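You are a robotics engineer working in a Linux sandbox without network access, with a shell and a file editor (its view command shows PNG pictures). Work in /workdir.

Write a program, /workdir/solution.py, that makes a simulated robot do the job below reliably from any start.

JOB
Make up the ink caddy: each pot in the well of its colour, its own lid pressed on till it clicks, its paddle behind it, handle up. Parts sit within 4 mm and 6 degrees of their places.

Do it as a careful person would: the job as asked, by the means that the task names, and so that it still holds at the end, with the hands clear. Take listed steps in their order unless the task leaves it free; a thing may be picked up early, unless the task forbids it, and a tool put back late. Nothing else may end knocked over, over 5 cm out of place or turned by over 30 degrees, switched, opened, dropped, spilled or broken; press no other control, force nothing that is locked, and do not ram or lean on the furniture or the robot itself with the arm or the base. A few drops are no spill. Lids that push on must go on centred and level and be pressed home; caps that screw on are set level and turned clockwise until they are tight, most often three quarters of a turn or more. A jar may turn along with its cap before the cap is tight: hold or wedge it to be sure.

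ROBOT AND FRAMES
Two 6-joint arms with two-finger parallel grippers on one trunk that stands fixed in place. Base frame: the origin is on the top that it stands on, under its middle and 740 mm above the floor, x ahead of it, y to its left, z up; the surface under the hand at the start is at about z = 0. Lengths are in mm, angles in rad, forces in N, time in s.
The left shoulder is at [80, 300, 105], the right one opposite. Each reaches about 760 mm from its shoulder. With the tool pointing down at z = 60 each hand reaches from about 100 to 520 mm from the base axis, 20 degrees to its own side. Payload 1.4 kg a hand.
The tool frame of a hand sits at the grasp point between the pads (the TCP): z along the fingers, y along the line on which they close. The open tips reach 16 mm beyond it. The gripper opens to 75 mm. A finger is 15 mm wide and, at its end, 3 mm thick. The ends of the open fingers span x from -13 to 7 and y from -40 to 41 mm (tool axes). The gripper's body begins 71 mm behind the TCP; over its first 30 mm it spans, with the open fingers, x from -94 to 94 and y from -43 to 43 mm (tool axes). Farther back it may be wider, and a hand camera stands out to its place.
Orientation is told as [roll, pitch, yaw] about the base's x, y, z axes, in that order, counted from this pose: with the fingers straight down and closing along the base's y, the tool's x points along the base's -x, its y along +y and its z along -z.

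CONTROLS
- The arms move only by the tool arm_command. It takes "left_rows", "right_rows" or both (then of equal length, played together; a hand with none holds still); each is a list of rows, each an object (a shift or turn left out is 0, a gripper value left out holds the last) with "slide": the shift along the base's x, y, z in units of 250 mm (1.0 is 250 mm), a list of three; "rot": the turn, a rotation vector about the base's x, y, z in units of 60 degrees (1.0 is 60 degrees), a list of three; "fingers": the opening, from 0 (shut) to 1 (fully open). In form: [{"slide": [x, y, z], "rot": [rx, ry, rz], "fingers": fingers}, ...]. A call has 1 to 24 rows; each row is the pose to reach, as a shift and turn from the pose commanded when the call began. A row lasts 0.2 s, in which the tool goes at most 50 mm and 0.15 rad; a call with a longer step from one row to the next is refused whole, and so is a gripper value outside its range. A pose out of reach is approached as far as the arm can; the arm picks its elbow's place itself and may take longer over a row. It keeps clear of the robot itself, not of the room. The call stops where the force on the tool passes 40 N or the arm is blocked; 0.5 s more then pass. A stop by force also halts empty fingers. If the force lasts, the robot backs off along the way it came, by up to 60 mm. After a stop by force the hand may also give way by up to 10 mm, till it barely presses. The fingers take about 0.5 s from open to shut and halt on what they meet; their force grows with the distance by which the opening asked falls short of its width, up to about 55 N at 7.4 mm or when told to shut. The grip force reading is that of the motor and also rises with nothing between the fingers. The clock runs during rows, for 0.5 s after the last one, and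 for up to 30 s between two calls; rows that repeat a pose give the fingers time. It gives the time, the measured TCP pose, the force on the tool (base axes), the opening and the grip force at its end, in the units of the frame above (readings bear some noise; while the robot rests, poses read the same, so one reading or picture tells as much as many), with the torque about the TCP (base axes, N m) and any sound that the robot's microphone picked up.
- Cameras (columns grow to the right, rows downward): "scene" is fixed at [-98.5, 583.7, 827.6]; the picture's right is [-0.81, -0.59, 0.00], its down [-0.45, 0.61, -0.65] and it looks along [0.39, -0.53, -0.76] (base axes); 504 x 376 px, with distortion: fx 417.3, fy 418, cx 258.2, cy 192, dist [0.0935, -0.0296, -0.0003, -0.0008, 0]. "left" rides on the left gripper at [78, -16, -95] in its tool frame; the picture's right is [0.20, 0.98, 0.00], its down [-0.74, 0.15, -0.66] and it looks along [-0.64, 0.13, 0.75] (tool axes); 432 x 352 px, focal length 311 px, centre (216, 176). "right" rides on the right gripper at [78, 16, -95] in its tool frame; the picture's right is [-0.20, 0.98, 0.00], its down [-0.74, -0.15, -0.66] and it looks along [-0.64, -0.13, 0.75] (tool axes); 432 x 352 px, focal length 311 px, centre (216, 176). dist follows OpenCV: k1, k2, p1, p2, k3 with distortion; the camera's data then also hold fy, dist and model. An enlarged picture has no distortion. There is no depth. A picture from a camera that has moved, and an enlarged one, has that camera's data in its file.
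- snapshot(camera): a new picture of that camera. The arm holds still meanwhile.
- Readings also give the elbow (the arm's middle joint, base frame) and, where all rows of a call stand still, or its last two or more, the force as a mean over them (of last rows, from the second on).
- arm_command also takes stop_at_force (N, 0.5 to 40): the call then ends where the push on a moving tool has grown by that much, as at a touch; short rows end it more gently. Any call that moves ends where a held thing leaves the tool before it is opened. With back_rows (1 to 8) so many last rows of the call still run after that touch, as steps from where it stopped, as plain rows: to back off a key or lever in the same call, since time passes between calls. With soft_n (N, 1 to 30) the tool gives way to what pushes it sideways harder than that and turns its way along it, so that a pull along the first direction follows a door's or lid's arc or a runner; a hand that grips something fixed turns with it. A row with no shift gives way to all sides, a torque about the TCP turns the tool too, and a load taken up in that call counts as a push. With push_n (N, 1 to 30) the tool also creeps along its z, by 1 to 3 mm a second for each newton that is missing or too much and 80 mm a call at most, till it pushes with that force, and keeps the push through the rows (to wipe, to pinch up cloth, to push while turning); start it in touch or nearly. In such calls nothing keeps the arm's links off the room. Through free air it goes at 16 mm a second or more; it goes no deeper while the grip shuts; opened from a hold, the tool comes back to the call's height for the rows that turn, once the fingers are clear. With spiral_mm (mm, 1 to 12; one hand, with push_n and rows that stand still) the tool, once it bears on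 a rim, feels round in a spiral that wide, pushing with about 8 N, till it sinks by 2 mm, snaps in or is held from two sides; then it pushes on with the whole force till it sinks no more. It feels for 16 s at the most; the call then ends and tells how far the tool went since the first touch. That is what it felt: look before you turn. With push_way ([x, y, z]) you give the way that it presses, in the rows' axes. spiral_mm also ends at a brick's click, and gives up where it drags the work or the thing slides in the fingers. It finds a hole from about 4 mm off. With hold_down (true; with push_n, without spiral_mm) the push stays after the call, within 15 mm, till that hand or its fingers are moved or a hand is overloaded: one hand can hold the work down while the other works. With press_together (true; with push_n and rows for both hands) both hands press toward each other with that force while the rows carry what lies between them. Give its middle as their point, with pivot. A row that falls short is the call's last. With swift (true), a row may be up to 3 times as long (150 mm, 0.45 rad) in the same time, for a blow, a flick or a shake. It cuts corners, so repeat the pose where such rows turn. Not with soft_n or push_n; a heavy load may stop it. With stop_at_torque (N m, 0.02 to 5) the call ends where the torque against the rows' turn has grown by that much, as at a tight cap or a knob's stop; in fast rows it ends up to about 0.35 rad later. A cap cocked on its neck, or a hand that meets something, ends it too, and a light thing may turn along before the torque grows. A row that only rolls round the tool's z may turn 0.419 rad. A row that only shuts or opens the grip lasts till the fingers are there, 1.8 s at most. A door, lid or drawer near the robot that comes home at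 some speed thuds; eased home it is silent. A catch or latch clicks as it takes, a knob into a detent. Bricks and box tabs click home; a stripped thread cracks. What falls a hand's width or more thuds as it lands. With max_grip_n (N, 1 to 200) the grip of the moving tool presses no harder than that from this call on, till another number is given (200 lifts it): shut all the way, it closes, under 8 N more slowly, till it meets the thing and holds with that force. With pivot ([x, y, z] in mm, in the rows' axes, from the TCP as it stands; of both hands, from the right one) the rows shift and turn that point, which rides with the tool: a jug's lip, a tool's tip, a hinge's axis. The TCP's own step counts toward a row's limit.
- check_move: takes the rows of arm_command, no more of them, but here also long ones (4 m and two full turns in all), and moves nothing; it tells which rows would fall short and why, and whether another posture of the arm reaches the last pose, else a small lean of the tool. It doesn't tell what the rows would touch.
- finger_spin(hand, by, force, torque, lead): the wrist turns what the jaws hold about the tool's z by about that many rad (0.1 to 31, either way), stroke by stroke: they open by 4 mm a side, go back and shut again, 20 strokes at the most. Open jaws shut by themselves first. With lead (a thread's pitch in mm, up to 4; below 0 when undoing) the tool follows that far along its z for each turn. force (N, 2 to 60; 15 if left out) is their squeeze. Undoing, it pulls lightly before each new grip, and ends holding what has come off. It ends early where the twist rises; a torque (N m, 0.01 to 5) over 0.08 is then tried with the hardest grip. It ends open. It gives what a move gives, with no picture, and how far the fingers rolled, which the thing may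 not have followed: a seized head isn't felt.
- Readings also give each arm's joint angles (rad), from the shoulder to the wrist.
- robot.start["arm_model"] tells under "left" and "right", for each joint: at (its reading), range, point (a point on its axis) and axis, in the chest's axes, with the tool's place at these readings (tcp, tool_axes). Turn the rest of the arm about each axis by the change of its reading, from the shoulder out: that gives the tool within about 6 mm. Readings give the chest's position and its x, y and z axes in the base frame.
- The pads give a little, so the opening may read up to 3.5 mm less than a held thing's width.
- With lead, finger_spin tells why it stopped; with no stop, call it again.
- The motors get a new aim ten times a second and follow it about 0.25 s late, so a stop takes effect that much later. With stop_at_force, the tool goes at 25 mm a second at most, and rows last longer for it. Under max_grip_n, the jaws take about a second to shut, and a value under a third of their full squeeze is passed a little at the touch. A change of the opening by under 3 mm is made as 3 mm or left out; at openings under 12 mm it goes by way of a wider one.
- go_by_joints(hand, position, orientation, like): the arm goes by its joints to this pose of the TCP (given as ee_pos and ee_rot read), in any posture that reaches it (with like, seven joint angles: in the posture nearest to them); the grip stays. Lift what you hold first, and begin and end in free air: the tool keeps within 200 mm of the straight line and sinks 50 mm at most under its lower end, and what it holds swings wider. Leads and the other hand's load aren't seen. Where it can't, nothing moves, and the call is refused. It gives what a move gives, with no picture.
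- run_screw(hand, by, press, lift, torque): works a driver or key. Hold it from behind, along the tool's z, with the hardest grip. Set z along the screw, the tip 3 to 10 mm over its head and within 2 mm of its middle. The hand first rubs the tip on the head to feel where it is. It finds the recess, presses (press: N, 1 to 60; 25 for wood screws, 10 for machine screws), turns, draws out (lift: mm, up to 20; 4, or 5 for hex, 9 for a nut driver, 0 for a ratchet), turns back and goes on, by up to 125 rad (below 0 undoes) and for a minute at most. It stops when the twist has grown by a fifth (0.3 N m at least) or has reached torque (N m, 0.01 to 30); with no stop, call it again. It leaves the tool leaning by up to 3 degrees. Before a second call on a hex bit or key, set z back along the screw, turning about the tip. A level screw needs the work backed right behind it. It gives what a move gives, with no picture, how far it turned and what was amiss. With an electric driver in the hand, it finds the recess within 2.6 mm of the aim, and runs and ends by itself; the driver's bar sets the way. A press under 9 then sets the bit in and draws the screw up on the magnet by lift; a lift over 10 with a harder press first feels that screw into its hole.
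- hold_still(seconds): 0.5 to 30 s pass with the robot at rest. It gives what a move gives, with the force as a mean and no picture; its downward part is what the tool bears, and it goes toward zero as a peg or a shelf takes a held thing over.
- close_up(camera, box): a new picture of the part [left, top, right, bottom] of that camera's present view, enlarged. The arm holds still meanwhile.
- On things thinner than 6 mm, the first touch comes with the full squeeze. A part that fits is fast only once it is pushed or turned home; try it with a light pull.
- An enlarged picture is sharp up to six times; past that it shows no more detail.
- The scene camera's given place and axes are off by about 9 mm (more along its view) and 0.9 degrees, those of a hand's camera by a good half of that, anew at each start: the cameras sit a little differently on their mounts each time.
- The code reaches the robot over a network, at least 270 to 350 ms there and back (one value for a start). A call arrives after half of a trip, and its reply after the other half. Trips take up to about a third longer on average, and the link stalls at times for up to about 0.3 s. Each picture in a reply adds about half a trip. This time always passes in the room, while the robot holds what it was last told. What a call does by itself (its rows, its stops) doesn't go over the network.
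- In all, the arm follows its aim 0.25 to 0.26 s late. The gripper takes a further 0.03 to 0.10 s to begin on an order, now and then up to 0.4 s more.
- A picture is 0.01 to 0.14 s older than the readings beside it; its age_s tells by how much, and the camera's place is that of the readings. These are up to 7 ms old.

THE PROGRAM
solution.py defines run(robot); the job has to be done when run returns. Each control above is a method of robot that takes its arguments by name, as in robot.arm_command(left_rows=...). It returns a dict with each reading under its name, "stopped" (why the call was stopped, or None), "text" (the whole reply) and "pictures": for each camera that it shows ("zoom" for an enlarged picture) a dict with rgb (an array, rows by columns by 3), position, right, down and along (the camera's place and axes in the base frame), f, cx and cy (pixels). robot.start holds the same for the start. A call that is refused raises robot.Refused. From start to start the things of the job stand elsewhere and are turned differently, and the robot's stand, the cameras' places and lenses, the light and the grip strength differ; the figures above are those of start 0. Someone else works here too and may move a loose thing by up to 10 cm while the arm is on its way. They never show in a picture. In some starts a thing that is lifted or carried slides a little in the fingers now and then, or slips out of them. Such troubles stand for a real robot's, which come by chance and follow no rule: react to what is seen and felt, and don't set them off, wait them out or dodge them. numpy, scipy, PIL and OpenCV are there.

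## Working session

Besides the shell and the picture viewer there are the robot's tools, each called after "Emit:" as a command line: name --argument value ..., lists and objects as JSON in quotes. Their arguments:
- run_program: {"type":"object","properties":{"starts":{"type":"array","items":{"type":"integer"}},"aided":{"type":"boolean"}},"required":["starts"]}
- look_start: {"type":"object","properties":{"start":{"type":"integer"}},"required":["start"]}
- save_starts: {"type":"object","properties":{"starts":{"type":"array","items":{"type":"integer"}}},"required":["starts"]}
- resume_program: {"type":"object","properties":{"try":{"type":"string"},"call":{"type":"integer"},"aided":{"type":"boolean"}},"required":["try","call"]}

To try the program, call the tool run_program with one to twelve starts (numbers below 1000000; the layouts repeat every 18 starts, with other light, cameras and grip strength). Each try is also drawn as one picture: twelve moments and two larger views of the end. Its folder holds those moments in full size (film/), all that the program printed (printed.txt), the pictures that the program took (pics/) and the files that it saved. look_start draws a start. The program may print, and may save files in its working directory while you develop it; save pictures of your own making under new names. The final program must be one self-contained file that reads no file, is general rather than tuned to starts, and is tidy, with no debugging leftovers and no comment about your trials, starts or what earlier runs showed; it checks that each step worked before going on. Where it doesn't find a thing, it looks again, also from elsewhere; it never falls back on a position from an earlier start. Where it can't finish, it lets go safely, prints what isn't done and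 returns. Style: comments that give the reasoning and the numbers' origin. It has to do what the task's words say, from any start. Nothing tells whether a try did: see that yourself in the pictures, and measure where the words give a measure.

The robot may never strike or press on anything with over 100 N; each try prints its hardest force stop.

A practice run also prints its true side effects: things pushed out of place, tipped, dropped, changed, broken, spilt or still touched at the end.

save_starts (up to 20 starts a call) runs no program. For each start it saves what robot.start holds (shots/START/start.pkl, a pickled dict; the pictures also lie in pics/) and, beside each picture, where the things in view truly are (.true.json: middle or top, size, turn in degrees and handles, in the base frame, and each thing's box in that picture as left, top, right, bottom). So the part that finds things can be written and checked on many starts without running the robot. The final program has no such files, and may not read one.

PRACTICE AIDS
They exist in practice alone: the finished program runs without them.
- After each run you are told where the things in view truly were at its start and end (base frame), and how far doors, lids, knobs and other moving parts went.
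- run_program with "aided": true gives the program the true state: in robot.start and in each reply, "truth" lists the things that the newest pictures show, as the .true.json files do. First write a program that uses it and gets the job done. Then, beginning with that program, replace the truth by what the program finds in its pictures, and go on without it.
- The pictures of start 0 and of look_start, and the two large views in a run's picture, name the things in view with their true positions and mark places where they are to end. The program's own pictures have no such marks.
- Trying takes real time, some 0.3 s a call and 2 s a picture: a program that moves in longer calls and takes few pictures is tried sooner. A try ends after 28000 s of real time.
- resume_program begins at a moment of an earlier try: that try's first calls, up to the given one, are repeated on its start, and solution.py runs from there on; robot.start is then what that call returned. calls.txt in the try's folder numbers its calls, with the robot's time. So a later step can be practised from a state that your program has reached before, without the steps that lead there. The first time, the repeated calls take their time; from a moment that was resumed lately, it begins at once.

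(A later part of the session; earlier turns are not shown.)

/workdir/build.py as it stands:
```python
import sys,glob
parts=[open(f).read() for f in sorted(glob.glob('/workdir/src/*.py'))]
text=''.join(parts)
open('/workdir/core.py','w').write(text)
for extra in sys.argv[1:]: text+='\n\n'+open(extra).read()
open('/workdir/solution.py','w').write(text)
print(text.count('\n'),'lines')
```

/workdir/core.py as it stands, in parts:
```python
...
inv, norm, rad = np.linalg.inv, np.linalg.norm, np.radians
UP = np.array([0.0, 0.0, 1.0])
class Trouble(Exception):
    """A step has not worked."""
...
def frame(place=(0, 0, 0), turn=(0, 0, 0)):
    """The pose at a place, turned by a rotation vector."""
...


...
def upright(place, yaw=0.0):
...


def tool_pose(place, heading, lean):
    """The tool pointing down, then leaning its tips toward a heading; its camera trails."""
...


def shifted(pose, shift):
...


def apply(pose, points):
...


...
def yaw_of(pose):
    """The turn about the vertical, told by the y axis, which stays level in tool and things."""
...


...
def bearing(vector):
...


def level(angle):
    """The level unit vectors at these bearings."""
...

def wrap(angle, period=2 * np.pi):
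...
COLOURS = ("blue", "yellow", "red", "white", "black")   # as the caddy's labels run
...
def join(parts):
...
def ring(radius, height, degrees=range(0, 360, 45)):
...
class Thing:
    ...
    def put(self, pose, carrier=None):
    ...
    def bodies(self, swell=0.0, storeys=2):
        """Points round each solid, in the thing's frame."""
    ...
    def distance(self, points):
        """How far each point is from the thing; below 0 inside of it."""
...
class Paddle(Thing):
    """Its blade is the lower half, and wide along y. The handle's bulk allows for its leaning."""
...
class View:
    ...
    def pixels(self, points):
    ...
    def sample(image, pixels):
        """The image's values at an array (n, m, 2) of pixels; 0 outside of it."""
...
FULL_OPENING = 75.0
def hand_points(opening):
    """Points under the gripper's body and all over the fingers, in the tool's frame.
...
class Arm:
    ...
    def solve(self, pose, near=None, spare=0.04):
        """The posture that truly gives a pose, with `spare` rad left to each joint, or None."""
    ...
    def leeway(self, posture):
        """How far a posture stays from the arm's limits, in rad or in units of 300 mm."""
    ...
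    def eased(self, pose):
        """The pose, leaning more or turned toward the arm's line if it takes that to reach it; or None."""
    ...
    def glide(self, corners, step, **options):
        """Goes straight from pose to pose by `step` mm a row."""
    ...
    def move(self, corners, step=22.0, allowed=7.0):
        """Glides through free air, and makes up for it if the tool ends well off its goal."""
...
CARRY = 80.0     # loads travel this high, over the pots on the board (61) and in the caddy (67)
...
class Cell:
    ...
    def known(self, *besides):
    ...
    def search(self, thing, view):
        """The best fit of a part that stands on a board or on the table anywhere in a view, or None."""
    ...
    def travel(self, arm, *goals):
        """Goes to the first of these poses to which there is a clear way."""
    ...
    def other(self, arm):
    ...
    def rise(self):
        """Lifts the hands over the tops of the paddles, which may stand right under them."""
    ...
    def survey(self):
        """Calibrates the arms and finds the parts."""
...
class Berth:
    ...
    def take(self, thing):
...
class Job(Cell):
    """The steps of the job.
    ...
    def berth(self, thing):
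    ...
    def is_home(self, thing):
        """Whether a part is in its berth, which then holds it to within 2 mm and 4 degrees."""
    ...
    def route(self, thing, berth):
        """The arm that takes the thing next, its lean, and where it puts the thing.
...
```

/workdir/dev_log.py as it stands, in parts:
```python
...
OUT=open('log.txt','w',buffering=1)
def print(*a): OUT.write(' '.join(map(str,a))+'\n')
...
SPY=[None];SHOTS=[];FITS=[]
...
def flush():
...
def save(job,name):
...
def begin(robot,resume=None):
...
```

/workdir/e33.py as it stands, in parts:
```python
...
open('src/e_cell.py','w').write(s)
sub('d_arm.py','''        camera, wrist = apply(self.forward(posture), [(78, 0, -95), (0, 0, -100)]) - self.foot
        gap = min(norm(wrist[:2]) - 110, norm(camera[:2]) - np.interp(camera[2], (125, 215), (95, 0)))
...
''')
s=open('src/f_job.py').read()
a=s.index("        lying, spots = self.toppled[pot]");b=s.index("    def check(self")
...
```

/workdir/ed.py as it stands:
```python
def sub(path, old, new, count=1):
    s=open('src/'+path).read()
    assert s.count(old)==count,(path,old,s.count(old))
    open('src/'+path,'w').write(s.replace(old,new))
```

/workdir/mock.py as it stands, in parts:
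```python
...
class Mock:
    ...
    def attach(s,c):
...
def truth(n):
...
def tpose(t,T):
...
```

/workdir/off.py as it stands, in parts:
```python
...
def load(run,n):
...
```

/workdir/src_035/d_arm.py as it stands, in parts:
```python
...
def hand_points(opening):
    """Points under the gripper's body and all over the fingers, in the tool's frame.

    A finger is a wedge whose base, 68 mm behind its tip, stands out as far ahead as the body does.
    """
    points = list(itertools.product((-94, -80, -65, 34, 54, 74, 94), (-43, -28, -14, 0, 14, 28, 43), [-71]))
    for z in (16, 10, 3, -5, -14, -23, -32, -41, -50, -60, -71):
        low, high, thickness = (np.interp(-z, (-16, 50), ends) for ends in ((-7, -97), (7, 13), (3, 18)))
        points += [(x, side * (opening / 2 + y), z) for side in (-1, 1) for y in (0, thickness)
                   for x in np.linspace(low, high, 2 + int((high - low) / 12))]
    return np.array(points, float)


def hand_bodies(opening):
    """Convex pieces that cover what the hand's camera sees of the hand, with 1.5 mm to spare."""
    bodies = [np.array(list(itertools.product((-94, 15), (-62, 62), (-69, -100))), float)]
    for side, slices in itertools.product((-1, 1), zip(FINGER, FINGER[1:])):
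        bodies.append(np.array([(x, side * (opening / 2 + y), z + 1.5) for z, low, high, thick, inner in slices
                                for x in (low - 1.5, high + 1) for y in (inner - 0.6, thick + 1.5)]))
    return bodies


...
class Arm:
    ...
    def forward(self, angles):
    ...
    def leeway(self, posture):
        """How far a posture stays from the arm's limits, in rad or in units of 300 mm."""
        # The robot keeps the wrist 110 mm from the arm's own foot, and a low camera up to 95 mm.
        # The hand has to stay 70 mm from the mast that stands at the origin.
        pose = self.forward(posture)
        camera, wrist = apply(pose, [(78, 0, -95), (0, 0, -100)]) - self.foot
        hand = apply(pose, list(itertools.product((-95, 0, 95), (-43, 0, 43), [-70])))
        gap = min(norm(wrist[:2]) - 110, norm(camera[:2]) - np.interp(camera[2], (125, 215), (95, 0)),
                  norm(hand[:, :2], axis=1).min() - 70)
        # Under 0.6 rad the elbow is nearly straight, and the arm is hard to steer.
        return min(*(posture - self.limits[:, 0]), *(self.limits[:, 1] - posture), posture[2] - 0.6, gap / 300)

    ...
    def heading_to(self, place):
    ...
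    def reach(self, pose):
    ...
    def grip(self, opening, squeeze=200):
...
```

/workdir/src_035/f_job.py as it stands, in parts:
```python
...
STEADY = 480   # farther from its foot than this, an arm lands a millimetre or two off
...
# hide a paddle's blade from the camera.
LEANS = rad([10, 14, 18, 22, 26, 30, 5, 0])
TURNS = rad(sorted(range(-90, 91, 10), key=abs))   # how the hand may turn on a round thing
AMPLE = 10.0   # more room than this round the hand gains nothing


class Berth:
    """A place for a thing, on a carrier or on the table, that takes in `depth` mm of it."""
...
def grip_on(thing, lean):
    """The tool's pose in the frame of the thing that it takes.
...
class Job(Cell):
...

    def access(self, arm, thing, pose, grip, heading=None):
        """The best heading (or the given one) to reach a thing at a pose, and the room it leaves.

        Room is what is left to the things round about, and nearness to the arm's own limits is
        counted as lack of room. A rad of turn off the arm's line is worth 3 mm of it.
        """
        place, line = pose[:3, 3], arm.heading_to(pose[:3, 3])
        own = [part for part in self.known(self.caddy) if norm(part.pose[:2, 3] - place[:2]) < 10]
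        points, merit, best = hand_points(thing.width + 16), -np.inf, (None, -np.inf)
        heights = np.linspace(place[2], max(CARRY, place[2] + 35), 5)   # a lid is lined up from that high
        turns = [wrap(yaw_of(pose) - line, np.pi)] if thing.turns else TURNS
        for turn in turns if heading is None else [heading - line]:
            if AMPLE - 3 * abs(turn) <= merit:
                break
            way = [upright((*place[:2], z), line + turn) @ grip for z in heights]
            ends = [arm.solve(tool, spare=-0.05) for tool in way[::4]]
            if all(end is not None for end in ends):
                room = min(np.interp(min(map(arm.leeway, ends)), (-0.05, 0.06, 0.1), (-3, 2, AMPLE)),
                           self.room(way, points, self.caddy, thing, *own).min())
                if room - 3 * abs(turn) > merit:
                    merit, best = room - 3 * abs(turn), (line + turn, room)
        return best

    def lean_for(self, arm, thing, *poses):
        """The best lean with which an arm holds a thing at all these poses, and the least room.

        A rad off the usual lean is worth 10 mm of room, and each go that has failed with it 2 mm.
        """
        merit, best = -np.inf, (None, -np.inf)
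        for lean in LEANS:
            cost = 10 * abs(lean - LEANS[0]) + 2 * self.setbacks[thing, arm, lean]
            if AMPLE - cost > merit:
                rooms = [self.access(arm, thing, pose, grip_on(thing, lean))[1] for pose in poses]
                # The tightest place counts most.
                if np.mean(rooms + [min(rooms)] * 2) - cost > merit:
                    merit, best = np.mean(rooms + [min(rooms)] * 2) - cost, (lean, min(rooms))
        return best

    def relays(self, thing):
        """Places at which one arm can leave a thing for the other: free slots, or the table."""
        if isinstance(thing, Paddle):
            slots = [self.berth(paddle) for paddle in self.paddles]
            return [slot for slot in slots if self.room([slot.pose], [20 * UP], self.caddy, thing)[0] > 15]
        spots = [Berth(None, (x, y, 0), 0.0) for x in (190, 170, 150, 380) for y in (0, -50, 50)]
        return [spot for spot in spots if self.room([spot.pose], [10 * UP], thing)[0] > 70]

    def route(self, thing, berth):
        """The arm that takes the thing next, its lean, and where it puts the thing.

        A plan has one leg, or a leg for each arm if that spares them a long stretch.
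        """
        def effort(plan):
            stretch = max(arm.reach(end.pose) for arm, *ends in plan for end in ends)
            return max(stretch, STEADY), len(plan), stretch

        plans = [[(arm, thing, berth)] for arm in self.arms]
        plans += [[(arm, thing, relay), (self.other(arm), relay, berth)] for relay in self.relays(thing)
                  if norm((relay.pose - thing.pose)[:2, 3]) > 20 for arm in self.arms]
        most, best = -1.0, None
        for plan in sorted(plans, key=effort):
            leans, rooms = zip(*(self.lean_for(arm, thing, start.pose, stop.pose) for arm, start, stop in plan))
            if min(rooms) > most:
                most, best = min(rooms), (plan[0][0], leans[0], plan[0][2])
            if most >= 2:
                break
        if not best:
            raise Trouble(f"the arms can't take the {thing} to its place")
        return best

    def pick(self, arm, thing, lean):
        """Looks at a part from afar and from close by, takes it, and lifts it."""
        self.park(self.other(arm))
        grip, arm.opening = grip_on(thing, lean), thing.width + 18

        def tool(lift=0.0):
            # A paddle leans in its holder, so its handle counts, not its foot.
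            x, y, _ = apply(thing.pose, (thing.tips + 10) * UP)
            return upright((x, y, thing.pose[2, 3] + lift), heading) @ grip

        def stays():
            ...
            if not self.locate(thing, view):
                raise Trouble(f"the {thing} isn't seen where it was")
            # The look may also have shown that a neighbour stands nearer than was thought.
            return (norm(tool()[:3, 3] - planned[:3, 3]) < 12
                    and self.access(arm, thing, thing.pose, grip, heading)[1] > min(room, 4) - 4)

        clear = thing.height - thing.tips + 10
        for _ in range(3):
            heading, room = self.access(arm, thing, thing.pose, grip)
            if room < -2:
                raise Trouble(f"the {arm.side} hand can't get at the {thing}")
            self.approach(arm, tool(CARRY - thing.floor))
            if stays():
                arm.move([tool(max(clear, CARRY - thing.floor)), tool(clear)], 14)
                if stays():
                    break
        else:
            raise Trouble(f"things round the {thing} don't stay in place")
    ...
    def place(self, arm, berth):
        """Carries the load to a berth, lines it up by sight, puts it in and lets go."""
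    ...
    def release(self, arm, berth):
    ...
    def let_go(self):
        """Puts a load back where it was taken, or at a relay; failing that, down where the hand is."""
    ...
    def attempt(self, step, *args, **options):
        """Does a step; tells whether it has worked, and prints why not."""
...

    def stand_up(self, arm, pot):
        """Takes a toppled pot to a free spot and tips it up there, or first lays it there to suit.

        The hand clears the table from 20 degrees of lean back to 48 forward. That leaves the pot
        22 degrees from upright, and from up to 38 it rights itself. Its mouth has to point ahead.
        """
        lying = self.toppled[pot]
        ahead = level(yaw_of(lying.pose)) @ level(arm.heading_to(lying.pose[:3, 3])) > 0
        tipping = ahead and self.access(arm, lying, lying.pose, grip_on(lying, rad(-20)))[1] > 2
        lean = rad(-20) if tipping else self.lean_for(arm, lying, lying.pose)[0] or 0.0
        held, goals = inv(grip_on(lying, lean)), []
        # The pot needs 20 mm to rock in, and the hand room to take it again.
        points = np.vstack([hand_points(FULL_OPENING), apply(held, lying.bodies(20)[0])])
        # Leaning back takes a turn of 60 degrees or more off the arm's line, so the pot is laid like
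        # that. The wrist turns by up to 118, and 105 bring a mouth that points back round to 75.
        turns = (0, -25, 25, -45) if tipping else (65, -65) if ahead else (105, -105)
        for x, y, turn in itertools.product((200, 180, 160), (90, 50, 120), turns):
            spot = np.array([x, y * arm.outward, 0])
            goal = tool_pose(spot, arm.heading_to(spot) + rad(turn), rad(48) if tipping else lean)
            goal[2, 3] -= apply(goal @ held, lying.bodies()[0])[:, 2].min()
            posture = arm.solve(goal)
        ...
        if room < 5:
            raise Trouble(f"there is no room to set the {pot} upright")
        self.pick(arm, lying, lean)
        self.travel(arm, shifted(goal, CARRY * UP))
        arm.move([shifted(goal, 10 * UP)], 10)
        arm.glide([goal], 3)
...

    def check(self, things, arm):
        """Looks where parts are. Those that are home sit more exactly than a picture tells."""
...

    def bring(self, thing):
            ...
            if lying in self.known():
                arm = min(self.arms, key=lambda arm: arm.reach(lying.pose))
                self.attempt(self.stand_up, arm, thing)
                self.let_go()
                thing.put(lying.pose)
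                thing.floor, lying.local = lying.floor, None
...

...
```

```bash
cd /workdir; python3 build.py >/dev/null; cat > t59.py <<'E'
from off import *
import re
rows=[]
for l in open('runs/036_start0/log.txt'):
    m=re.match(r'\((\S+), (\S+)\) (\d+) (\S+) lee (\S+)',l);x,y,lean,turn=map(float,m.groups()[:4])
    res='ok' if 'every row' in l else 'joint' if 'joint' in l.split('|')[1] else 'body'+re.search(r'short by (\d+)',l).group(1)+('!' if 'row 2' in l else '')
    rows.append((x,y,lean,turn,res))
for x,y,lean,turn,res in rows:
    if res=='joint': continue
    g=tool_pose((x,y,45),bearing(np.array([x-80,y+300]))+rad(turn),rad(lean))
    body=apply(g,list(itertools.product(np.linspace(-94,94,25),np.linspace(-43,43,9),[-71,-100])));fin=apply(g,[p for p in hand_points(60) if p[2]>-70])
    i=norm(body[:,:2],axis=1).argmin();j=norm(fin[:,:2],axis=1).argmin();cam=apply(g,(78,16,-95))
    rows[rows.index((x,y,lean,turn,res))]=(min(norm(body[i,:2]),norm(fin[j,:2])),f"{res:8s} {x:.0f},{y:.0f} l{lean:.0f} t{turn:.0f} body {norm(body[i,:2]):.0f}@{body[i,2]:.0f} fin {norm(fin[j,:2]):.0f}@{fin[j,2]:.0f} cam {norm(cam[:2]):.0f}@{cam[2]:.0f}")
R=sorted(r for r in rows if len(r)==2)
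print('\n'.join(r[1] for r in R if 36<r[0]<88))
print('ok below',[r[1] for r in R if r[0]<=36 and r[1].startswith('ok')],'bad above',[r[1] for r in R if r[0]>=88 and not r[1].startswith('ok')])
E
python3 t59.py
```

```text
body18   60,-70 l30 t-30 body 41@150 fin 36@126 cam 168@88
body18   60,-70 l10 t-30 body 41@153 fin 36@113 cam 148@125
body19   60,-70 l45 t-30 body 46@162 fin 36@149 cam 174@57
body26   40,-90 l30 t0 body 50@153 fin 38@137 cam 211@88
ok       60,-70 l30 t30 body 46@153 fin 39@137 cam 207@88
body20   75,-45 l45 t-30 body 44@151 fin 39@133 cam 144@57
body21   75,-45 l30 t-30 body 44@163 fin 39@104 cam 138@88
body22   75,-45 l10 t-30 body 44@118 fin 40@96 cam 120@125
body20   90,0 l30 t0 body 47@159 fin 42@112 cam 134@88
body19   90,0 l10 t0 body 47@146 fin 42@106 cam 117@125
body19   90,0 l45 t0 body 47@182 fin 42@125 cam 140@57
body10   60,-70 l45 t0 body 60@162 fin 42@149 cam 201@57
ok       40,-90 l45 t-30 body 61@162 fin 43@149 cam 201@57
body21   60,-70 l30 t-60 body 49@155 fin 44@98 cam 130@88
body23   60,-70 l10 t-60 body 49@145 fin 44@94 cam 113@125
body25   60,-70 l45 t-60 body 49@177 fin 44@110 cam 136@57
ok       110,-20 l10 t30 body 50@129 fin 44@117 cam 174@125
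ok       75,-45 l45 t30 body 61@162 fin 45@149 cam 201@57
ok       110,-20 l30 t30 body 52@153 fin 45@137 cam 194@88
ok       40,-90 l30 t-60 body 51@179 fin 46@120 cam 164@88
ok       40,-90 l45 t-60 body 53@162 fin 46@156 cam 170@57
body8    40,-90 l10 t-60 body 51@152 fin 46@111 cam 145@125
ok       110,-20 l45 t-30 body 58@138 fin 53@78 cam 112@57
ok       110,-20 l30 t-30 body 58@99 fin 53@90 cam 108@88
ok       110,-20 l45 t30 body 68@162 fin 53@149 cam 200@57
ok       110,-20 l10 t-30 body 58@138 fin 58@102 cam 96@125
body42!  40,-90 l45 t0 body 80@162 fin 63@149 cam 218@57
ok       110,-20 l10 t0 body 69@148 fin 64@108 cam 139@125
ok       110,-20 l45 t0 body 69@156 fin 64@126 cam 162@57
ok       110,-20 l30 t0 body 69@167 fin 64@118 cam 156@88
ok below ['ok       90,0 l30 t-60 body 2@116 fin 39@90 cam 44@88', 'ok       40,-90 l10 t30 body 15@131 fin 8@111 cam 193@125', 'ok       110,-20 l10 t60 body 21@131 fin 14@111 cam 197@125', 'ok       60,-70 l30 t0 body 31@153 fin 17@137 cam 194@88', 'ok       75,-45 l30 t30 body 31@153 fin 20@137 cam 194@88', 'ok       110,-20 l45 t-60 body 20@94 fin 43@78 cam 56@57', 'ok       110,-20 l30 t-60 body 20@108 fin 53@90 cam 52@88', 'ok       110,-20 l10 t-60 body 20@130 fin 71@102 cam 47@125', 'ok       40,-90 l30 t-30 body 36@153 fin 23@137 cam 194@88', 'ok       90,0 l10 t-30 body 33@138 fin 37@102 cam 76@125', 'ok       40,-90 l30 t30 body 49@153 fin 35@137 cam 214@88'] bad above []
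```

```bash
cd /workdir; cat > t60.py <<'E'
from off import *
import glob
best=[]
for run in ('035_start82','035_start96'):
  for f in sorted(glob.glob(f'runs/{run}/views/*.pkl')):
    n=int(os.path.basename(f)[:-4])
    if n<60: continue
    job,arm,v=load(run,n)
    px=v.pixels(np.array([(0,0,0),(0,0,50),(0,0,100),(20,0,30),(40,0,30.)]))
    s=v.sample(v.open,px[None]).sum()
    if s>=2 and norm(v.eye[:2])<330: best.append((s,run,n))
best.sort(reverse=True);print(best[:12]);ims=[]
for s,run,n in best[:12:3]:
    job,arm,v=load(run,n);im=cv2.resize((255*v.rgb.clip(0,1)**.7).astype('uint8'),None,fx=1.7,fy=1.7)
    for r,z in ((50,0),(50,45),(36,50),(36,100),(20,130),(20,180)):
        for u in v.pixels(ring(r,z,range(0,360,10)))*1.7: cv2.circle(im,tuple(np.clip(u,-9,9999).astype(int)),1,(0,255,0),-1)
    ims.append(im)
while len(ims)<4: ims.append(0*ims[0])
Image.fromarray(np.vstack([np.hstack(ims[:2]),np.hstack(ims[2:4])])).save('pics/m.png')
E
python3 t60.py
```

```text
[(np.float32(5.0), '035_start96', 904), (np.float32(5.0), '035_start96', 715), (np.float32(4.0), '035_start96', 818), (np.float32(4.0), '035_start96', 629), (np.float32(4.0), '035_start82', 712), (np.float32(3.9179688), '035_start96', 625), (np.float32(3.1523438), '035_start82', 665), (np.float32(3.0791016), '035_start96', 814), (np.float32(3.0), '035_start96', 824), (np.float32(3.0), '035_start96', 816), (np.float32(3.0), '035_start96', 734), (np.float32(3.0), '035_start96', 732)]
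```

View /workdir/pics/m.png

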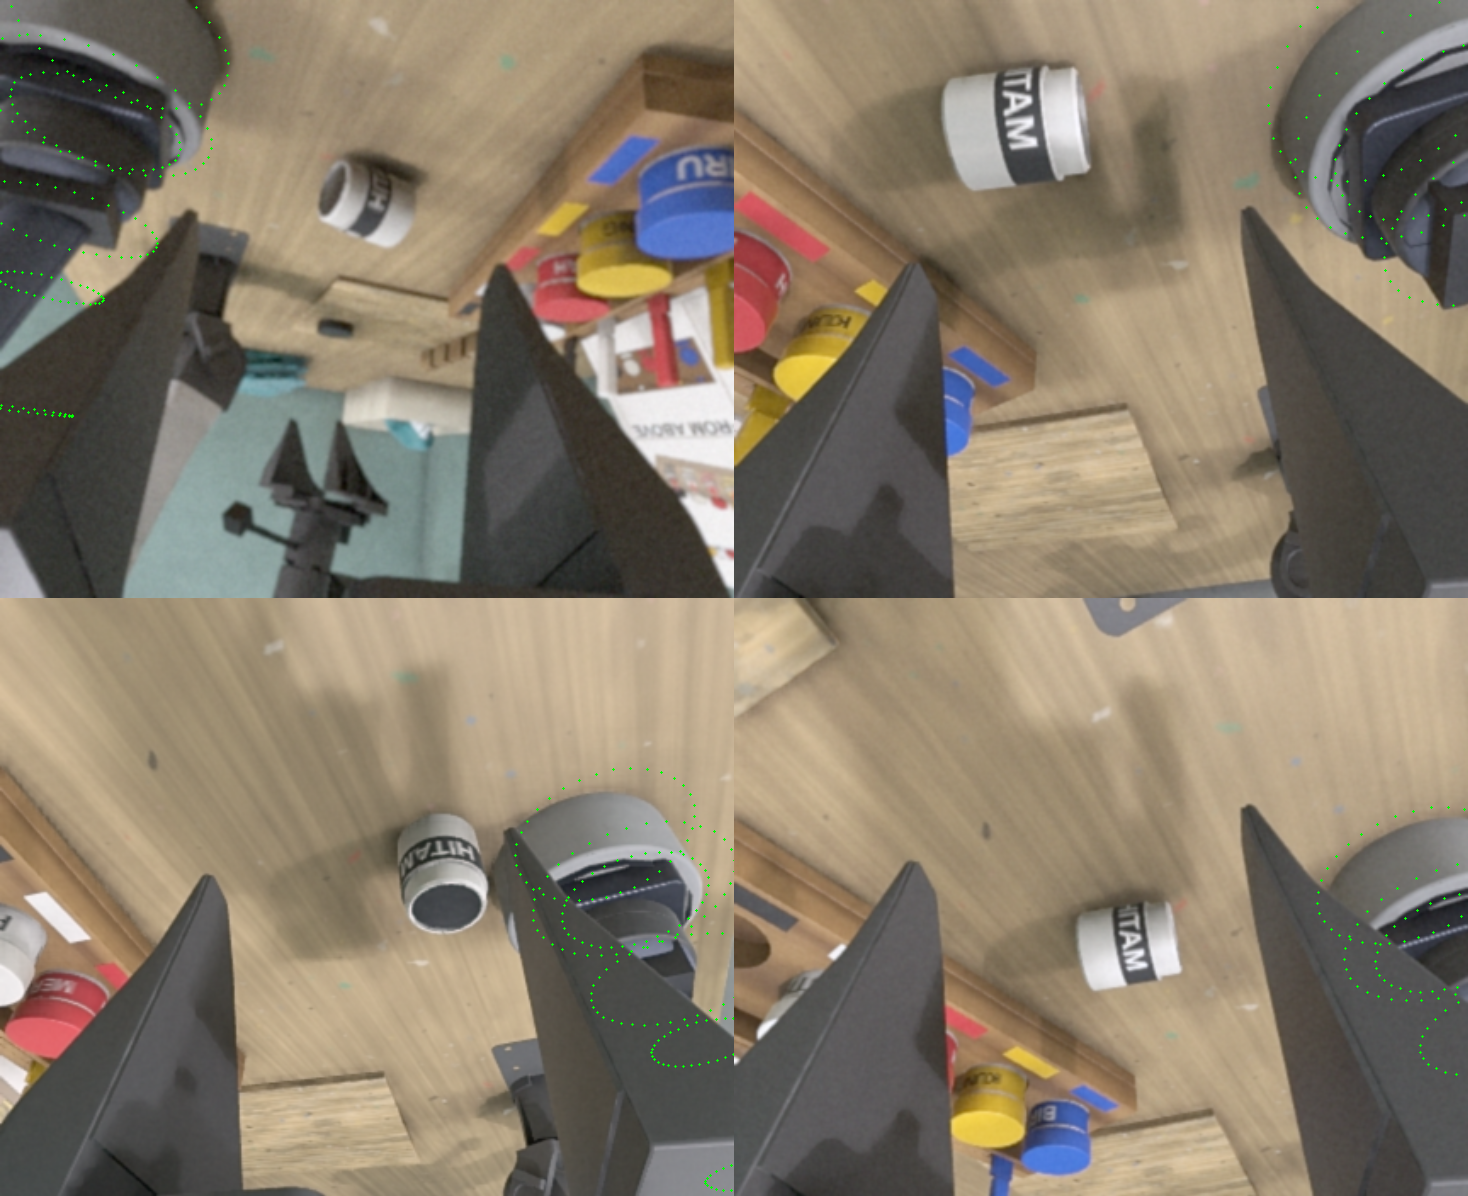

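```bash
cd /workdir; cat > e1.py <<'E'
from ed import sub
sub('d_arm.py','''    points = list(itertools.product((-94, -80, -65, 34, 54, 74, 94), (-43, -28, -14, 0, 14, 28, 43), [-71]))
''','''    points = list(itertools.product((-94, -80, -65, 34, 54, 74, 94), np.linspace(-43, 43, 7), [-71]))
    points += itertools.product((-94, 94), (-43, 0, 43), [-110])
''')
sub('d_arm.py','''def hand_bodies(opening):''','''OPEN_HAND = hand_points(68)
# The mast at the origin, as heights and its radius there, with 12 mm for the readings' error.
MAST = (50, 65, 110, 130), (62, 48, 48, 32)


def hand_bodies(opening):''')
sub('d_arm.py','''        # The hand has to stay 70 mm from the mast that stands at the origin.
        pose = self.forward(posture)
        camera, wrist = apply(pose, [(78, 0, -95), (0, 0, -100)]) - self.foot
        hand = apply(pose, list(itertools.product((-95, 0, 95), (-43, 0, 43), [-70])))
        gap = min(norm(wrist[:2]) - 110, norm(camera[:2]) - np.interp(camera[2], (125, 215), (95, 0)),
                  norm(hand[:, :2], axis=1).min() - 70)
''','''        pose = self.forward(posture)
        camera, wrist = apply(pose, [(78, 0, -95), (0, 0, -100)]) - self.foot
        x, y, z = apply(pose, OPEN_HAND).T
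        gap = min(norm(wrist[:2]) - 110, norm(camera[:2]) - np.interp(camera[2], (125, 215), (95, 0)),
                  (np.hypot(x, y) - np.interp(z, *MAST)).min())
''')
sub('f_job.py','''LEANS = rad([10, 14, 18, 22, 26, 30, 5, 0])
''','''LEANS = rad([10, 14, 18, 22, 26, 30, 5, 0])
# Leaning farther still keeps the hand's body off the mast, but gives no view into the wells.
STEEP = rad([36, 42])
''')
sub('f_job.py','''    def access(self, arm, thing, pose, grip, heading=None):''','''    def over_caddy(self, pose):
        return self.caddy.distance([(*pose[:2, 3], 10)])[0] < 0

    def access(self, arm, thing, pose, grip, heading=None):''')
sub('f_job.py','''        own = [part for part in self.known(self.caddy) if norm(part.pose[:2, 3] - place[:2]) < 10]
''','''        own = [part for part in self.known(self.caddy) if norm(part.pose[:2, 3] - place[:2]) < 10]
        own += [self.caddy] * self.over_caddy(pose)
''')
sub('f_job.py','''else [heading - line]:''','''else [wrap(heading - line)]:''')
sub('f_job.py','''self.room(way, points, self.caddy, thing, *own).min())''','''self.room(way, points, thing, *own).min())''')
sub('f_job.py','''        for lean in LEANS:
            cost =''','''        for lean in LEANS if thing.turns or any(map(self.over_caddy, poses)) else [*LEANS, *STEEP]:
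            cost =''')
sub('f_job.py','''        spots = [Berth(None, (x, y, 0), 0.0) for x in (190, 170, 150, 380) for y in (0, -50, 50)]
        return [spot for spot in spots if self.room([spot.pose], [10 * UP], thing)[0] > 70]
''','''        # The farther from the mast, the more room there is for the hand.
        spots = [Berth(None, (x, y, 0), 0.0) for x in (210, 190, 170, 150, 380) for y in (0, -50, 50)]
        return [spot for spot in spots if self.room([spot.pose], [10 * UP], thing)[0] > 65][:4]
''')
sub('f_job.py','''        A plan has one leg, or a leg for each arm if that spares them a long stretch.
        """
        def effort(plan):
            stretch = max(arm.reach(end.pose) for arm, *ends in plan for end in ends)
            return max(stretch, STEADY), len(plan), stretch

        plans = [[(arm, thing, berth)] for arm in self.arms]
        plans += [[(arm, thing, relay), (self.other(arm), relay, berth)] for relay in self.relays(thing)
                  if norm((relay.pose - thing.pose)[:2, 3]) > 20 for arm in self.arms]
''','''        A plan has one leg, or two if that spares the arms a long stretch or allows a new grip.
        """
        def effort(plan):
            stretch = max(arm.reach(end.pose) for arm, *ends in plan for end in ends)
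            return max(stretch, STEADY), len(plan)

        first, second = (sorted(self.arms, key=lambda arm: arm.reach(end.pose)) for end in (thing, berth))
        plans = [[(arm, thing, berth)] for arm in second]
        plans += [[(giver, thing, relay), (taker, relay, berth)]
                  for giver, taker, relay in itertools.product(first, second, self.relays(thing))
                  if norm((relay.pose - thing.pose)[:2, 3]) > 20]
''')
sub('f_job.py','''    def pick(self, arm, thing, lean):
        """Looks at a part from afar and from close by, takes it, and lifts it."""
''','''    def pick(self, arm, thing, lean, facing=None):
        """Looks at a part from afar and from close by, takes it, and lifts it.

        `facing` is the hand's heading in the part's frame, where that isn't free.
        """
''')
sub('f_job.py','''            heading, room = self.access(arm, thing, thing.pose, grip)
            if room < -2:''','''            heading = None if facing is None else yaw_of(thing.pose) + facing
            heading, room = self.access(arm, thing, thing.pose, grip, heading)
            if room < -2:''')
sub('f_job.py','''    def stand_up(self, arm, pot):''','''    def stand_up(self, pot):''')
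sub('f_job.py','''        lying = self.toppled[pot]
        ahead = level(yaw_of(lying.pose)) @ level(arm.heading_to(lying.pose[:3, 3])) > 0
        tipping = ahead and self.access(arm, lying, lying.pose, grip_on(lying, rad(-20)))[1] > 2
        lean = rad(-20) if tipping else self.lean_for(arm, lying, lying.pose)[0] or 0.0
        held, goals = inv(grip_on(lying, lean)), []
''','''        def merit(choice):
            arm, facing, lean = choice
            room = self.access(arm, lying, lying.pose, grip_on(lying, lean), yaw_of(lying.pose) + facing)[1]
            return lean < 0 and room > 2, room - 10 * abs(lean - LEANS[0]) - arm.reach(lying.pose) / 100

        lying = self.toppled[pot]
        arm, facing, lean = max([*itertools.product(self.arms, [0], [rad(-20)]),
                                 *itertools.product(self.arms, (0, np.pi), (*LEANS, *STEEP))], key=merit)
        tipping, held, goals = lean < 0, inv(grip_on(lying, lean)), []
''')
sub('f_job.py','''else (65, -65) if ahead else (105, -105)''','''else (105, -105) if facing else (65, -65)''')
sub('f_job.py','''        self.pick(arm, lying, lean)
''','''        self.pick(arm, lying, lean, facing)
''')
sub('f_job.py','''                arm = min(self.arms, key=lambda arm: arm.reach(lying.pose))
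                self.attempt(self.stand_up, arm, thing)
                self.let_go()
''','''                self.attempt(self.stand_up, thing)
                self.let_go()
                arm = min(self.arms, key=lambda arm: arm.reach(lying.pose))
''')
E
python3 e1.py; python3 build.py; cat t44.py | head -60; cat mock2.py | head -70
```

```text
1708 lines
import sys
src=open('t42.py').read().replace("except Trouble as e: k+=","except Trouble as e: dbg(c,a,e);k+=")
def dbg(c,a,e):
    if 'clear way' not in str(e): return
    print(e,'aim',np.degrees(a.aim).round(),'leeway',a.leeway(a.aim),'pose',a.aimed_pose[:3,3],np.degrees([yaw_of(a.aimed_pose),lean_of(a.aimed_pose)]).round())
    start=a.aimed_pose;place=np.array([210,380,150]);goal=tool_pose(place,a.heading_to(place),rad(10))
    for rise,pull in ((0,0),(25,0),(0,40)):
        f,l=(a.eased(shifted(e,(150+rise-e[2,3])*UP-pull*level(yaw_of(e)))) for e in (start,goal))
        print(rise,pull,f is None,l is None, f is not None and (np.degrees(lean_of(f)).round(),np.degrees(a.solve(f)).round()))
        if f is None: continue
        for corners in ([start,f,l,goal],):
            poses=[p for leg in zip(corners,corners[1:]) for p in between(*leg,10)]
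            print(' room',c.room(poses,hand_points(a.width)).min(),a.postures(poses[::2]) is not None, [round(a.leeway(q),2) for q in a.postures(poses[::2],-9) or []])
exec(src)
from mock import *
Mock.Refused=ValueError
import sys,time
for n in (map(int,sys.argv[1:]) if sys.argv[1:] else range(18)):
    r=Mock(n);c=Job(r);r.attach(c);T=truth(n);t0=time.time()
    for a in c.arms: a.move([a.eased(shifted(a.pose,30*UP))])
    for t in [c.caddy]+c.parts:
        P=tpose(t,T)
        if P is None: continue
        t.put(P);t.floor=P[2,3]
        if isinstance(t,Paddle): t.sunk=29
    c.sight=c.locate=c.locate_caddy=lambda *a:True;c.refresh=lambda *a:None
    def ins(a,b,i=c.insert): r=i(a,b);c.clicked.add(a.load);return True
    c.insert=ins;c.check=lambda *a:None
    for a in c.arms:
        a.view=lambda *k:type("V",(),dict(shows=lambda *a:[1]))()
        def grip(o,s=0,a=a,g=a.grip): g(o);a.width=max(a.width,cur.width)
        a.grip=grip
        def read(r,a=a,g=a.read): g(r);a.width=max(a.width,a.load.width if a.load else 0)
        a.read=read
    out=[];route=c.route
    def rt(t,b):
        x=route(t,b);out[-1]+=f" {x[0].side[0]}{np.degrees(x[1]):.0f}";return x
    c.route=rt
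    for group,arm in ((c.pots,c.left),(c.lids,c.right),(c.paddles,c.right)):
        for cur in sorted(group,key=lambda t:-norm(c.berth(c.pots[COLOURS.index(t.colour)]).pose[:3,3]-arm.base)):
            if cur.local is None or isinstance(cur,Lid) and c.berth(cur).carrier.carrier is None: continue
            out.append(cur.colour[:3])
            try: c.bring(cur)
            except Trouble as e:
                out[-1]+=f' !!{e}'
                for a in c.arms: a.load=None
                cur.put(c.berth(cur).pose,c.berth(cur).carrier)
        out.append('\n')
    print(n,c.caddy.pose[:2,3],r.calls,r.rows,round(time.time()-t0),'\n',','.join(out))
```

```bash
cd /workdir; cat mock.py | head -50; cat > t61.py <<'E'
from mock import *
Mock.Refused=ValueError
import sys,time
Paddle.painted=lambda *a:True
mode=sys.argv[1];rng=np.random.default_rng(int(sys.argv[2]));N=int(sys.argv[3]);bad=0
for k in range(N):
    n=rng.integers(18);r=Mock(n);c=Job(r);r.attach(c);T=truth(n);t0=time.time()
    for a in c.arms: a.move([a.eased(shifted(a.pose,30*UP))])
    for t in [c.caddy]+c.parts:
        P=tpose(t,T)
        if P is None: continue
        t.put(P);t.floor=P[2,3]
        if isinstance(t,Paddle): t.sunk=29
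    c.sight=c.locate=c.locate_caddy=lambda *a:True;c.refresh=lambda *a:None
    def ins(a,b,i=c.insert): r=i(a,b);c.clicked.add(a.load);return True
    c.insert=ins
    if mode=='lid':
        for p in c.pots: c.berth(p).take(p)
    far=lambda arm,g:max(g,key=lambda t:arm.reach(c.berth(c.pots[COLOURS.index(t.colour)]).pose))
    cur=far(c.right,c.lids) if mode=='lid' else far(c.left,c.pots)
    home=c.relays(cur)[0].pose[:3,3]
    if mode=='board': cur=c.pots[rng.integers(5)];home=cur.pose[:3,3]*(1,1,0) if cur.local is not None else np.array([300,300,0.])
    while True:
        spot=home+(rng.uniform(60,100) if mode in('pot','lid') else rng.uniform(20,100))*level(rng.uniform(0,7))
        if norm(spot)>50+cur.width/2+8 and c.room([upright(spot)],[15*UP],cur)[0]>cur.width/2+8: break
    cur.put(upright(spot));cur.floor=0;yaw=rng.uniform(-np.pi,np.pi);out=[]
    if mode=='board': spot[2]=cur.floor=9
    ly=c.toppled.get(cur)
    if mode in('topple','board'): cur.local=None;ly.put(upright(spot,yaw));ly.floor=spot[2]
    st={}
    def pick(a,t,lean,facing=None,p=c.pick):
        out.append(f"{a.side[0]}{np.degrees(lean):.0f}"+('' if facing is None else f"f{facing:.0f}"));p(a,t,lean,facing);st.update(lean=lean,facing=facing,arm=a)
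    c.pick=pick
    def rel(a,b,f=c.release): st['yaw']=yaw_of(a.pose);f(a,b)
    c.release=rel
    def check(things,arm):
        if st.get('facing') is not None and st['lean']>=0: ly.put(upright(cur.pose[:3,3]*(1,1,0),st['yaw']+st['facing']));ly.floor=0;cur.local=None
        elif not st and mode in('topple','board') and not cur.carrier and cur.floor==ly.floor and len(out)<99 and c.lying: ly.put(c.lying[0]);cur.local=None
        else: c.lying=[]
        if ly is not None and ly.local is not None: c.lying=[ly.pose]
        st.clear()
    c.lying=[ly.pose] if mode in('topple','board') else []
    c.check=check
    def attempt(step,*a,**k):
        try: step(*a,**k)
        except Trouble as e: out.append('!'+str(e)[4:40]);return False
        return True
    c.attempt=attempt
    for a in c.arms:
        a.view=lambda *k:None
        def grip(o,s=0,a=a,g=a.grip): g(o);a.width=max(a.width,cur.width)
        a.grip=grip
        def read(r,a=a,g=a.read): g(r);a.width=max(a.width,a.load.width if a.load else 0)
        a.read=read
    attempt(c.bring,cur);ok=cur.local is not None and c.is_home(cur);bad+=not ok
    if not ok or any(o[0]=='!' for o in out) or len(out)>(3 if mode in('topple','board') else 1)+1: print('ok ' if ok else 'BAD',n,spot[:2].round(),round(np.degrees(yaw)),round(time.time()-t0),'s',*dict.fromkeys(out))
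print(mode,bad,'of',N)
E
export OMP_NUM_THREADS=1; (timeout 550 python3 t61.py pot 0 60 > /tmp/a.txt 2>&1 &  timeout 550 python3 t61.py topple 0 50 > /tmp/b.txt 2>&1; wait); cut -c1-200 /tmp/a.txt /tmp/b.txt
```

```text
from core import *
import pickle,json,glob
np.set_printoptions(suppress=True,precision=2,linewidth=200)
class Mock:
    Refused=ValueError
    def __init__(s,n):
        s.start=pickle.load(open(f'/workdir/shots/{n}/start.pkl','rb'));s.r=dict(s.start);s.calls=0;s.rows=0
    def attach(s,c):
        s.arms={a.side:a for a in c.arms};s.cmd={a.side:a.command.copy() for a in c.arms};s.q={a.side:a.posture.copy() for a in c.arms}
    def arm_command(s,**k):
        side='left' if 'left_rows' in k else 'right';a=s.arms[side];C=s.cmd[side];last=C;s.calls+=1
        for row in k[side+'_rows']:
            P=frame(C[:3,3]+250*np.array(row['slide']),np.array(row['rot'])*np.pi/3)@shifted(C,-C[:3,3]);s.rows+=1
            assert norm(P[:3,3]-last[:3,3])<50 and norm(turn_of(P@inv(last)))<.15
            last=P;q=a.inverse(P,s.q[side]+1e-3)
            assert q is not None,('unreachable row',side,P[:3,3])
            s.q[side]=np.clip(s.q[side],q-LAG,q+LAG)
        s.cmd[side]=last;T=a.forward(s.q[side])
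        s.r[side+'_ee_pos']=T[:3,3];s.r[side+'_ee_rot']=Rotation.from_matrix((T@frame(turn=(0,np.pi,0)))[:3,:3]).as_euler('xyz')
        s.r[side+'_joint angles']=np.insert(s.q[side],2,0);s.r[side+'_gripper_width']=75*row['fingers'];s.r['stopped']=None
        return dict(s.r)
    def snapshot(s,camera): return s.start
def truth(n):
    out={}
    for f in glob.glob(f'/workdir/shots/{n}/pics/*.true.json'):
        for t in json.load(open(f))['things']: out[t['name']]=t
    return out
def tname(t): return 'ink caddy' if isinstance(t,Caddy) else t.colour+{Pot:' ink pot',Lid:' pot lid',Paddle:' ink paddle'}[type(t)]
def tpose(t,T):
    x=T.get(tname(t))
    return x and upright((*x['centre'][:2],x['foot_top_z'][0]),rad(x['yaw'])+(np.pi/2 if isinstance(t,Paddle) else 0))
if __name__=='__main__':
  for n in range(18):
    r=Mock(n);c=Cell(r);r.attach(c);T=truth(n)
    for a in c.arms: a.move(a.eased(shifted(a.pose,30*UP)))
    for a in c.arms: c.park(a)
    class F: pose=tpose(c.caddy,T);share=.9;doubt=np.eye(6)*1e-6
    c.search=c.fit=lambda *a:F
    for a in c.arms:
        a.find_fingers=lambda p:None;a.calibrate=lambda s,p:(p,len(s))
        print(c.calibrate(a),end=' ')
        for spot in ((200,0),(300,300),(380,330),(300,430),(380,450),(230,300)): c.overlook(a,(spot[0],spot[1]*a.outward))
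        c.park(a)
    print(n,r.calls,r.rows,len(T))
Traceback (most recent call last):
  File "/workdir/t61.py", line 55, in <module>
    attempt(c.bring,cur);ok=cur.local is not None and c.is_home(cur);bad+=not ok
    ~~~~~~~^^^^^^^^^^^^^
  File "/workdir/t61.py", line 45, in attempt
    try: step(*a,**k)
         ~~~~^^^^^^^^
  File "/workdir/core.py", line 1675, in bring
    arm, lean, stop = self.route(thing, self.berth(thing))
                      ~~~~~~~~~~^^^^^^^^^^^^^^^^^^^^^^^^^^
  File "/workdir/core.py", line 1400, in route
    leans, rooms = zip(*(self.lean_for(arm, thing, start.pose, stop.pose) for arm, start, stop in plan))
                   ~~~^^^^^^^^^^^^^^^^^^^^^^^^^^^^^^^^^^^^^^^^^^^^^^^^^^^^^^^^^^^^^^^^^^^^^^^^^^^^^^^^^^
  File "/workdir/core.py", line 1400, in <genexpr>
    leans, rooms = zip(*(self.lean_for(arm, thing, start.pose, stop.pose) for arm, start, stop in plan))
                         ~~~~~~~~~~~~~^^^^^^^^^^^^^^^^^^^^^^^^^^^^^^^^^^^
  File "/workdir/core.py", line 1369, in lean_for
    rooms = [self.access(arm, thing, pose, grip_on(thing, lean))[1] for pose in poses]
             ~~~~~~~~~~~^^^^^^^^^^^^^^^^^^^^^^^^^^^^^^^^^^^^^^^^
  File "/workdir/core.py", line 1344, in access
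    own += [self.caddy] * self.over_caddy(pose)
           ~~~~~~~~~~~~~^~~~~~~~~~~~~~~~~~~~~~~
TypeError: can't multiply sequence by non-int of type 'numpy.bool'
Traceback (most recent call last):
  File "/workdir/t61.py", line 55, in <module>
    attempt(c.bring,cur);ok=cur.local is not None and c.is_home(cur);bad+=not ok
    ~~~~~~~^^^^^^^^^^^^^
  File "/workdir/t61.py", line 45, in attempt
    try: step(*a,**k)
         ~~~~^^^^^^^^
  File "/workdir/core.py", line 1667, in bring
    self.attempt(self.stand_up, thing)
    ~~~~~~~~~~~~^^^^^^^^^^^^^^^^^^^^^^
  File "/workdir/t61.py", line 45, in attempt
    try: step(*a,**k)
         ~~~~^^^^^^^^
  File "/workdir/core.py", line 1630, in stand_up
    arm, facing, lean = max([*itertools.product(self.arms, [0], [rad(-20)]),
                        ~~~^^^^^^^^^^^^^^^^^^^^^^^^^^^^^^^^^^^^^^^^^^^^^^^^^
  File "/workdir/core.py", line 1626, in merit
    room = self.access(arm, lying, lying.pose, grip_on(lying, lean), yaw_of(lying.pose) + facing)[1]
           ~~~~~~~~~~~^^^^^^^^^^^^^^^^^^^^^^^^^^^^^^^^^^^^^^^^^^^^^^^^^^^^^^^^^^^^^^^^^^^^^^^^^^^
  File "/workdir/core.py", line 1344, in access
    own += [self.caddy] * self.over_caddy(pose)
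           ~~~~~~~~~~~~~^~~~~~~~~~~~~~~~~~~~~~~
TypeError: can't multiply sequence by non-int of type 'numpy.bool'
```

```bash
cd /workdir; python3 - <<'E'
from ed import sub
sub('f_job.py','''        own += [self.caddy] * self.over_caddy(pose)
''','''        own += [self.caddy] if self.over_caddy(pose) else []
''')
E
python3 build.py; export OMP_NUM_THREADS=1; (timeout 550 python3 t61.py pot 0 60 > /tmp/a.txt 2>&1 &  timeout 550 python3 t61.py topple 0 50 > /tmp/b.txt 2>&1; wait); cut -c1-200 /tmp/a.txt /tmp/b.txt | tail -40
```

```text
1708 lines
pot 0 of 60
BAD 10 [236.  74.] 131 6 s l10f3 l10f0
BAD 5 [208.  91.] 44 5 s l10f0
BAD 1 [193.  41.] -18 5 s l10f0
BAD 14 [239.  21.] 29 6 s l10f3 l10f0
BAD 5 [246.  33.] 46 6 s l0f3 l10f0
BAD 6 [106. -69.] -96 5 s l10f0
BAD 1 [193. -10.] -156 5 s l10f0
BAD 10 [234.  29.] -76 5 s l10f0
BAD 14 [182.  58.] -31 5 s l10f0
BAD 11 [176. -55.] 125 6 s l10f3 l10f0
BAD 0 [193.  12.] -152 6 s l10f0
BAD 6 [144.  18.] -83 5 s l10f0
BAD 1 [200.  71.] -38 5 s l26f0 l10f0
topple 13 of 50
```

```bash
cd /workdir; python3 - <<'E'
import re
s=open('src/f_job.py').read()
a=s.index('    def stand_up(self, pot):');b=s.index('    def check(self, things, arm):')
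new='''    def spot_for(self, arm, lying, facing, lean):
        """The tool's pose that sets a toppled pot down, and the room that there is for it."""
        held, most, best = inv(grip_on(lying, lean)), 0, None
        # The pot needs 20 mm to rock in, and the hand room to take it again.
        points = np.vstack([hand_points(FULL_OPENING), apply(held, lying.bodies(20)[0])])
        # Leaning back takes a turn of 60 degrees or more off the arm's line, so the pot is laid like
        # that. The wrist turns by up to 118, and 105 bring a mouth that points back round to 75.
        turns = (0, -25, 25, -45) if lean == BACK else (105, -105) if facing else (65, -65)
        for x, y, turn in itertools.product((200, 180, 160), (90, 50, 120), turns):
            spot = np.array([x, y * arm.outward, 0])
            heading = arm.heading_to(spot) + rad(turn)
            goal = tool_pose(spot, heading, FORTH if lean == BACK else lean)
            goal[2, 3] -= apply(goal @ held, lying.bodies()[0])[:, 2].min()
            posture = arm.solve(goal)
            if posture is not None and arm.solve(shifted(goal, CARRY * UP)) is not None:
                room = min(25, 125 * arm.leeway(posture), self.room([goal], points, lying)[0])
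                if lean != BACK:
                    tipper = grip_on(lying, BACK)
                    room = min(room, 2.5 * self.access(arm, lying, frame(spot), tipper, heading + facing)[1])
                if room > most:
                    most, best = room, goal
        return best, most

    def stand_up(self, pot):
        """Takes a toppled pot to a free spot and tips it up there, or first lays it there to suit.

        To be tipped up, its mouth has to point ahead of the hand.
        """
        def merit(choice):
            arm, facing, lean = choice
            room = self.access(arm, lying, lying.pose, grip_on(lying, lean), yaw_of(lying.pose) + facing)[1]
            return lean == BACK and room > 2, room - 10 * abs(lean - LEANS[0]) - arm.reach(lying.pose) / 100

        lying = self.toppled[pot]
        arm, facing, lean = max([*itertools.product(self.arms, [0], [BACK]),
                                 *itertools.product(self.arms, (0, np.pi), (*LEANS, *STEEP))], key=merit)
        goal, room = self.spot_for(arm, lying, facing, lean)
        if room < 5:
            raise Trouble(f"there is no room to set the {pot} upright")
        self.pick(arm, lying, lean, facing)
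        self.travel(arm, shifted(goal, CARRY * UP))
        arm.move([shifted(goal, 10 * UP)], 10)
        arm.glide([goal], 3)
        self.release(arm, Berth(None, (*goal[:2, 3], 0), 0.0))

'''
s=s[:a]+new+s[b:]
s=s.replace('''TURNS = rad(''','''# The hand clears the table from 20 degrees of lean back to 48 forward. That brings a toppled pot
# within 22 degrees of upright, and from up to 38 it rights itself.
BACK, FORTH = rad([-20, 48])
TURNS = rad(''',1)
open('src/f_job.py','w').write(s)
E
python3 build.py; export OMP_NUM_THREADS=1; ( (timeout 280 python3 t61.py lid 0 60; timeout 280 python3 t61.py board 0 40) > /tmp/a.txt 2>&1 &  timeout 550 python3 t61.py topple 0 80 > /tmp/b.txt 2>&1; wait); cut -c1-200 /tmp/a.txt /tmp/b.txt | tail -40
```

```text
1720 lines
BAD 1 [92. 14.] 136 22 s !arms can't take the blue lid to its 
lid 1 of 60
board 0 of 40
topple 0 of 80
```

```bash
cd /workdir; cat > dev9.py <<'E'

def run(robot):
    job=begin(robot)
    try:
        job.rise();job.survey()
        pot,lid=job.pots[4],job.lids[4]
        for thing,spot in ((pot,(78,-45,0)),(lid,(100,-25,0))):
            far=Berth(None,spot,0.0)
            for _ in range(3):
                if norm(thing.pose[:2,3]-spot[:2])<20: break
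                job.attempt(job.carry,thing,*job.route(thing,far));job.check([thing],job.right)
            print('STAGED');job.attempt(job.bring,thing)
    except BaseException: traceback.print_exc(file=OUT)
    print('END',SPY[0].n);flush()
E
python3 build.py dev_log.py dev9.py; python3 - <<'E'
from PIL import Image
ims=[]
for s in ('035_start77','035_start91','035_start97','034_start78'):
    im=Image.open(f'runs/{s}/film.png').convert('RGB');print(im.size);w,h=im.size
    ims.append(im.crop((0,int(h*.58),w,h)).resize((1000,int(h*.42*1000/w))))
o=Image.new('RGB',(2000,2*ims[0].size[1]))
for i,m in enumerate(ims): o.paste(m,(1000*(i%2),ims[0].size[1]*(i//2)))
o.save('pics/m.png')
E
```

```text
1834 lines
(1280, 1000)
(1280, 1000)
(1280, 1000)
(1280, 1000)
```

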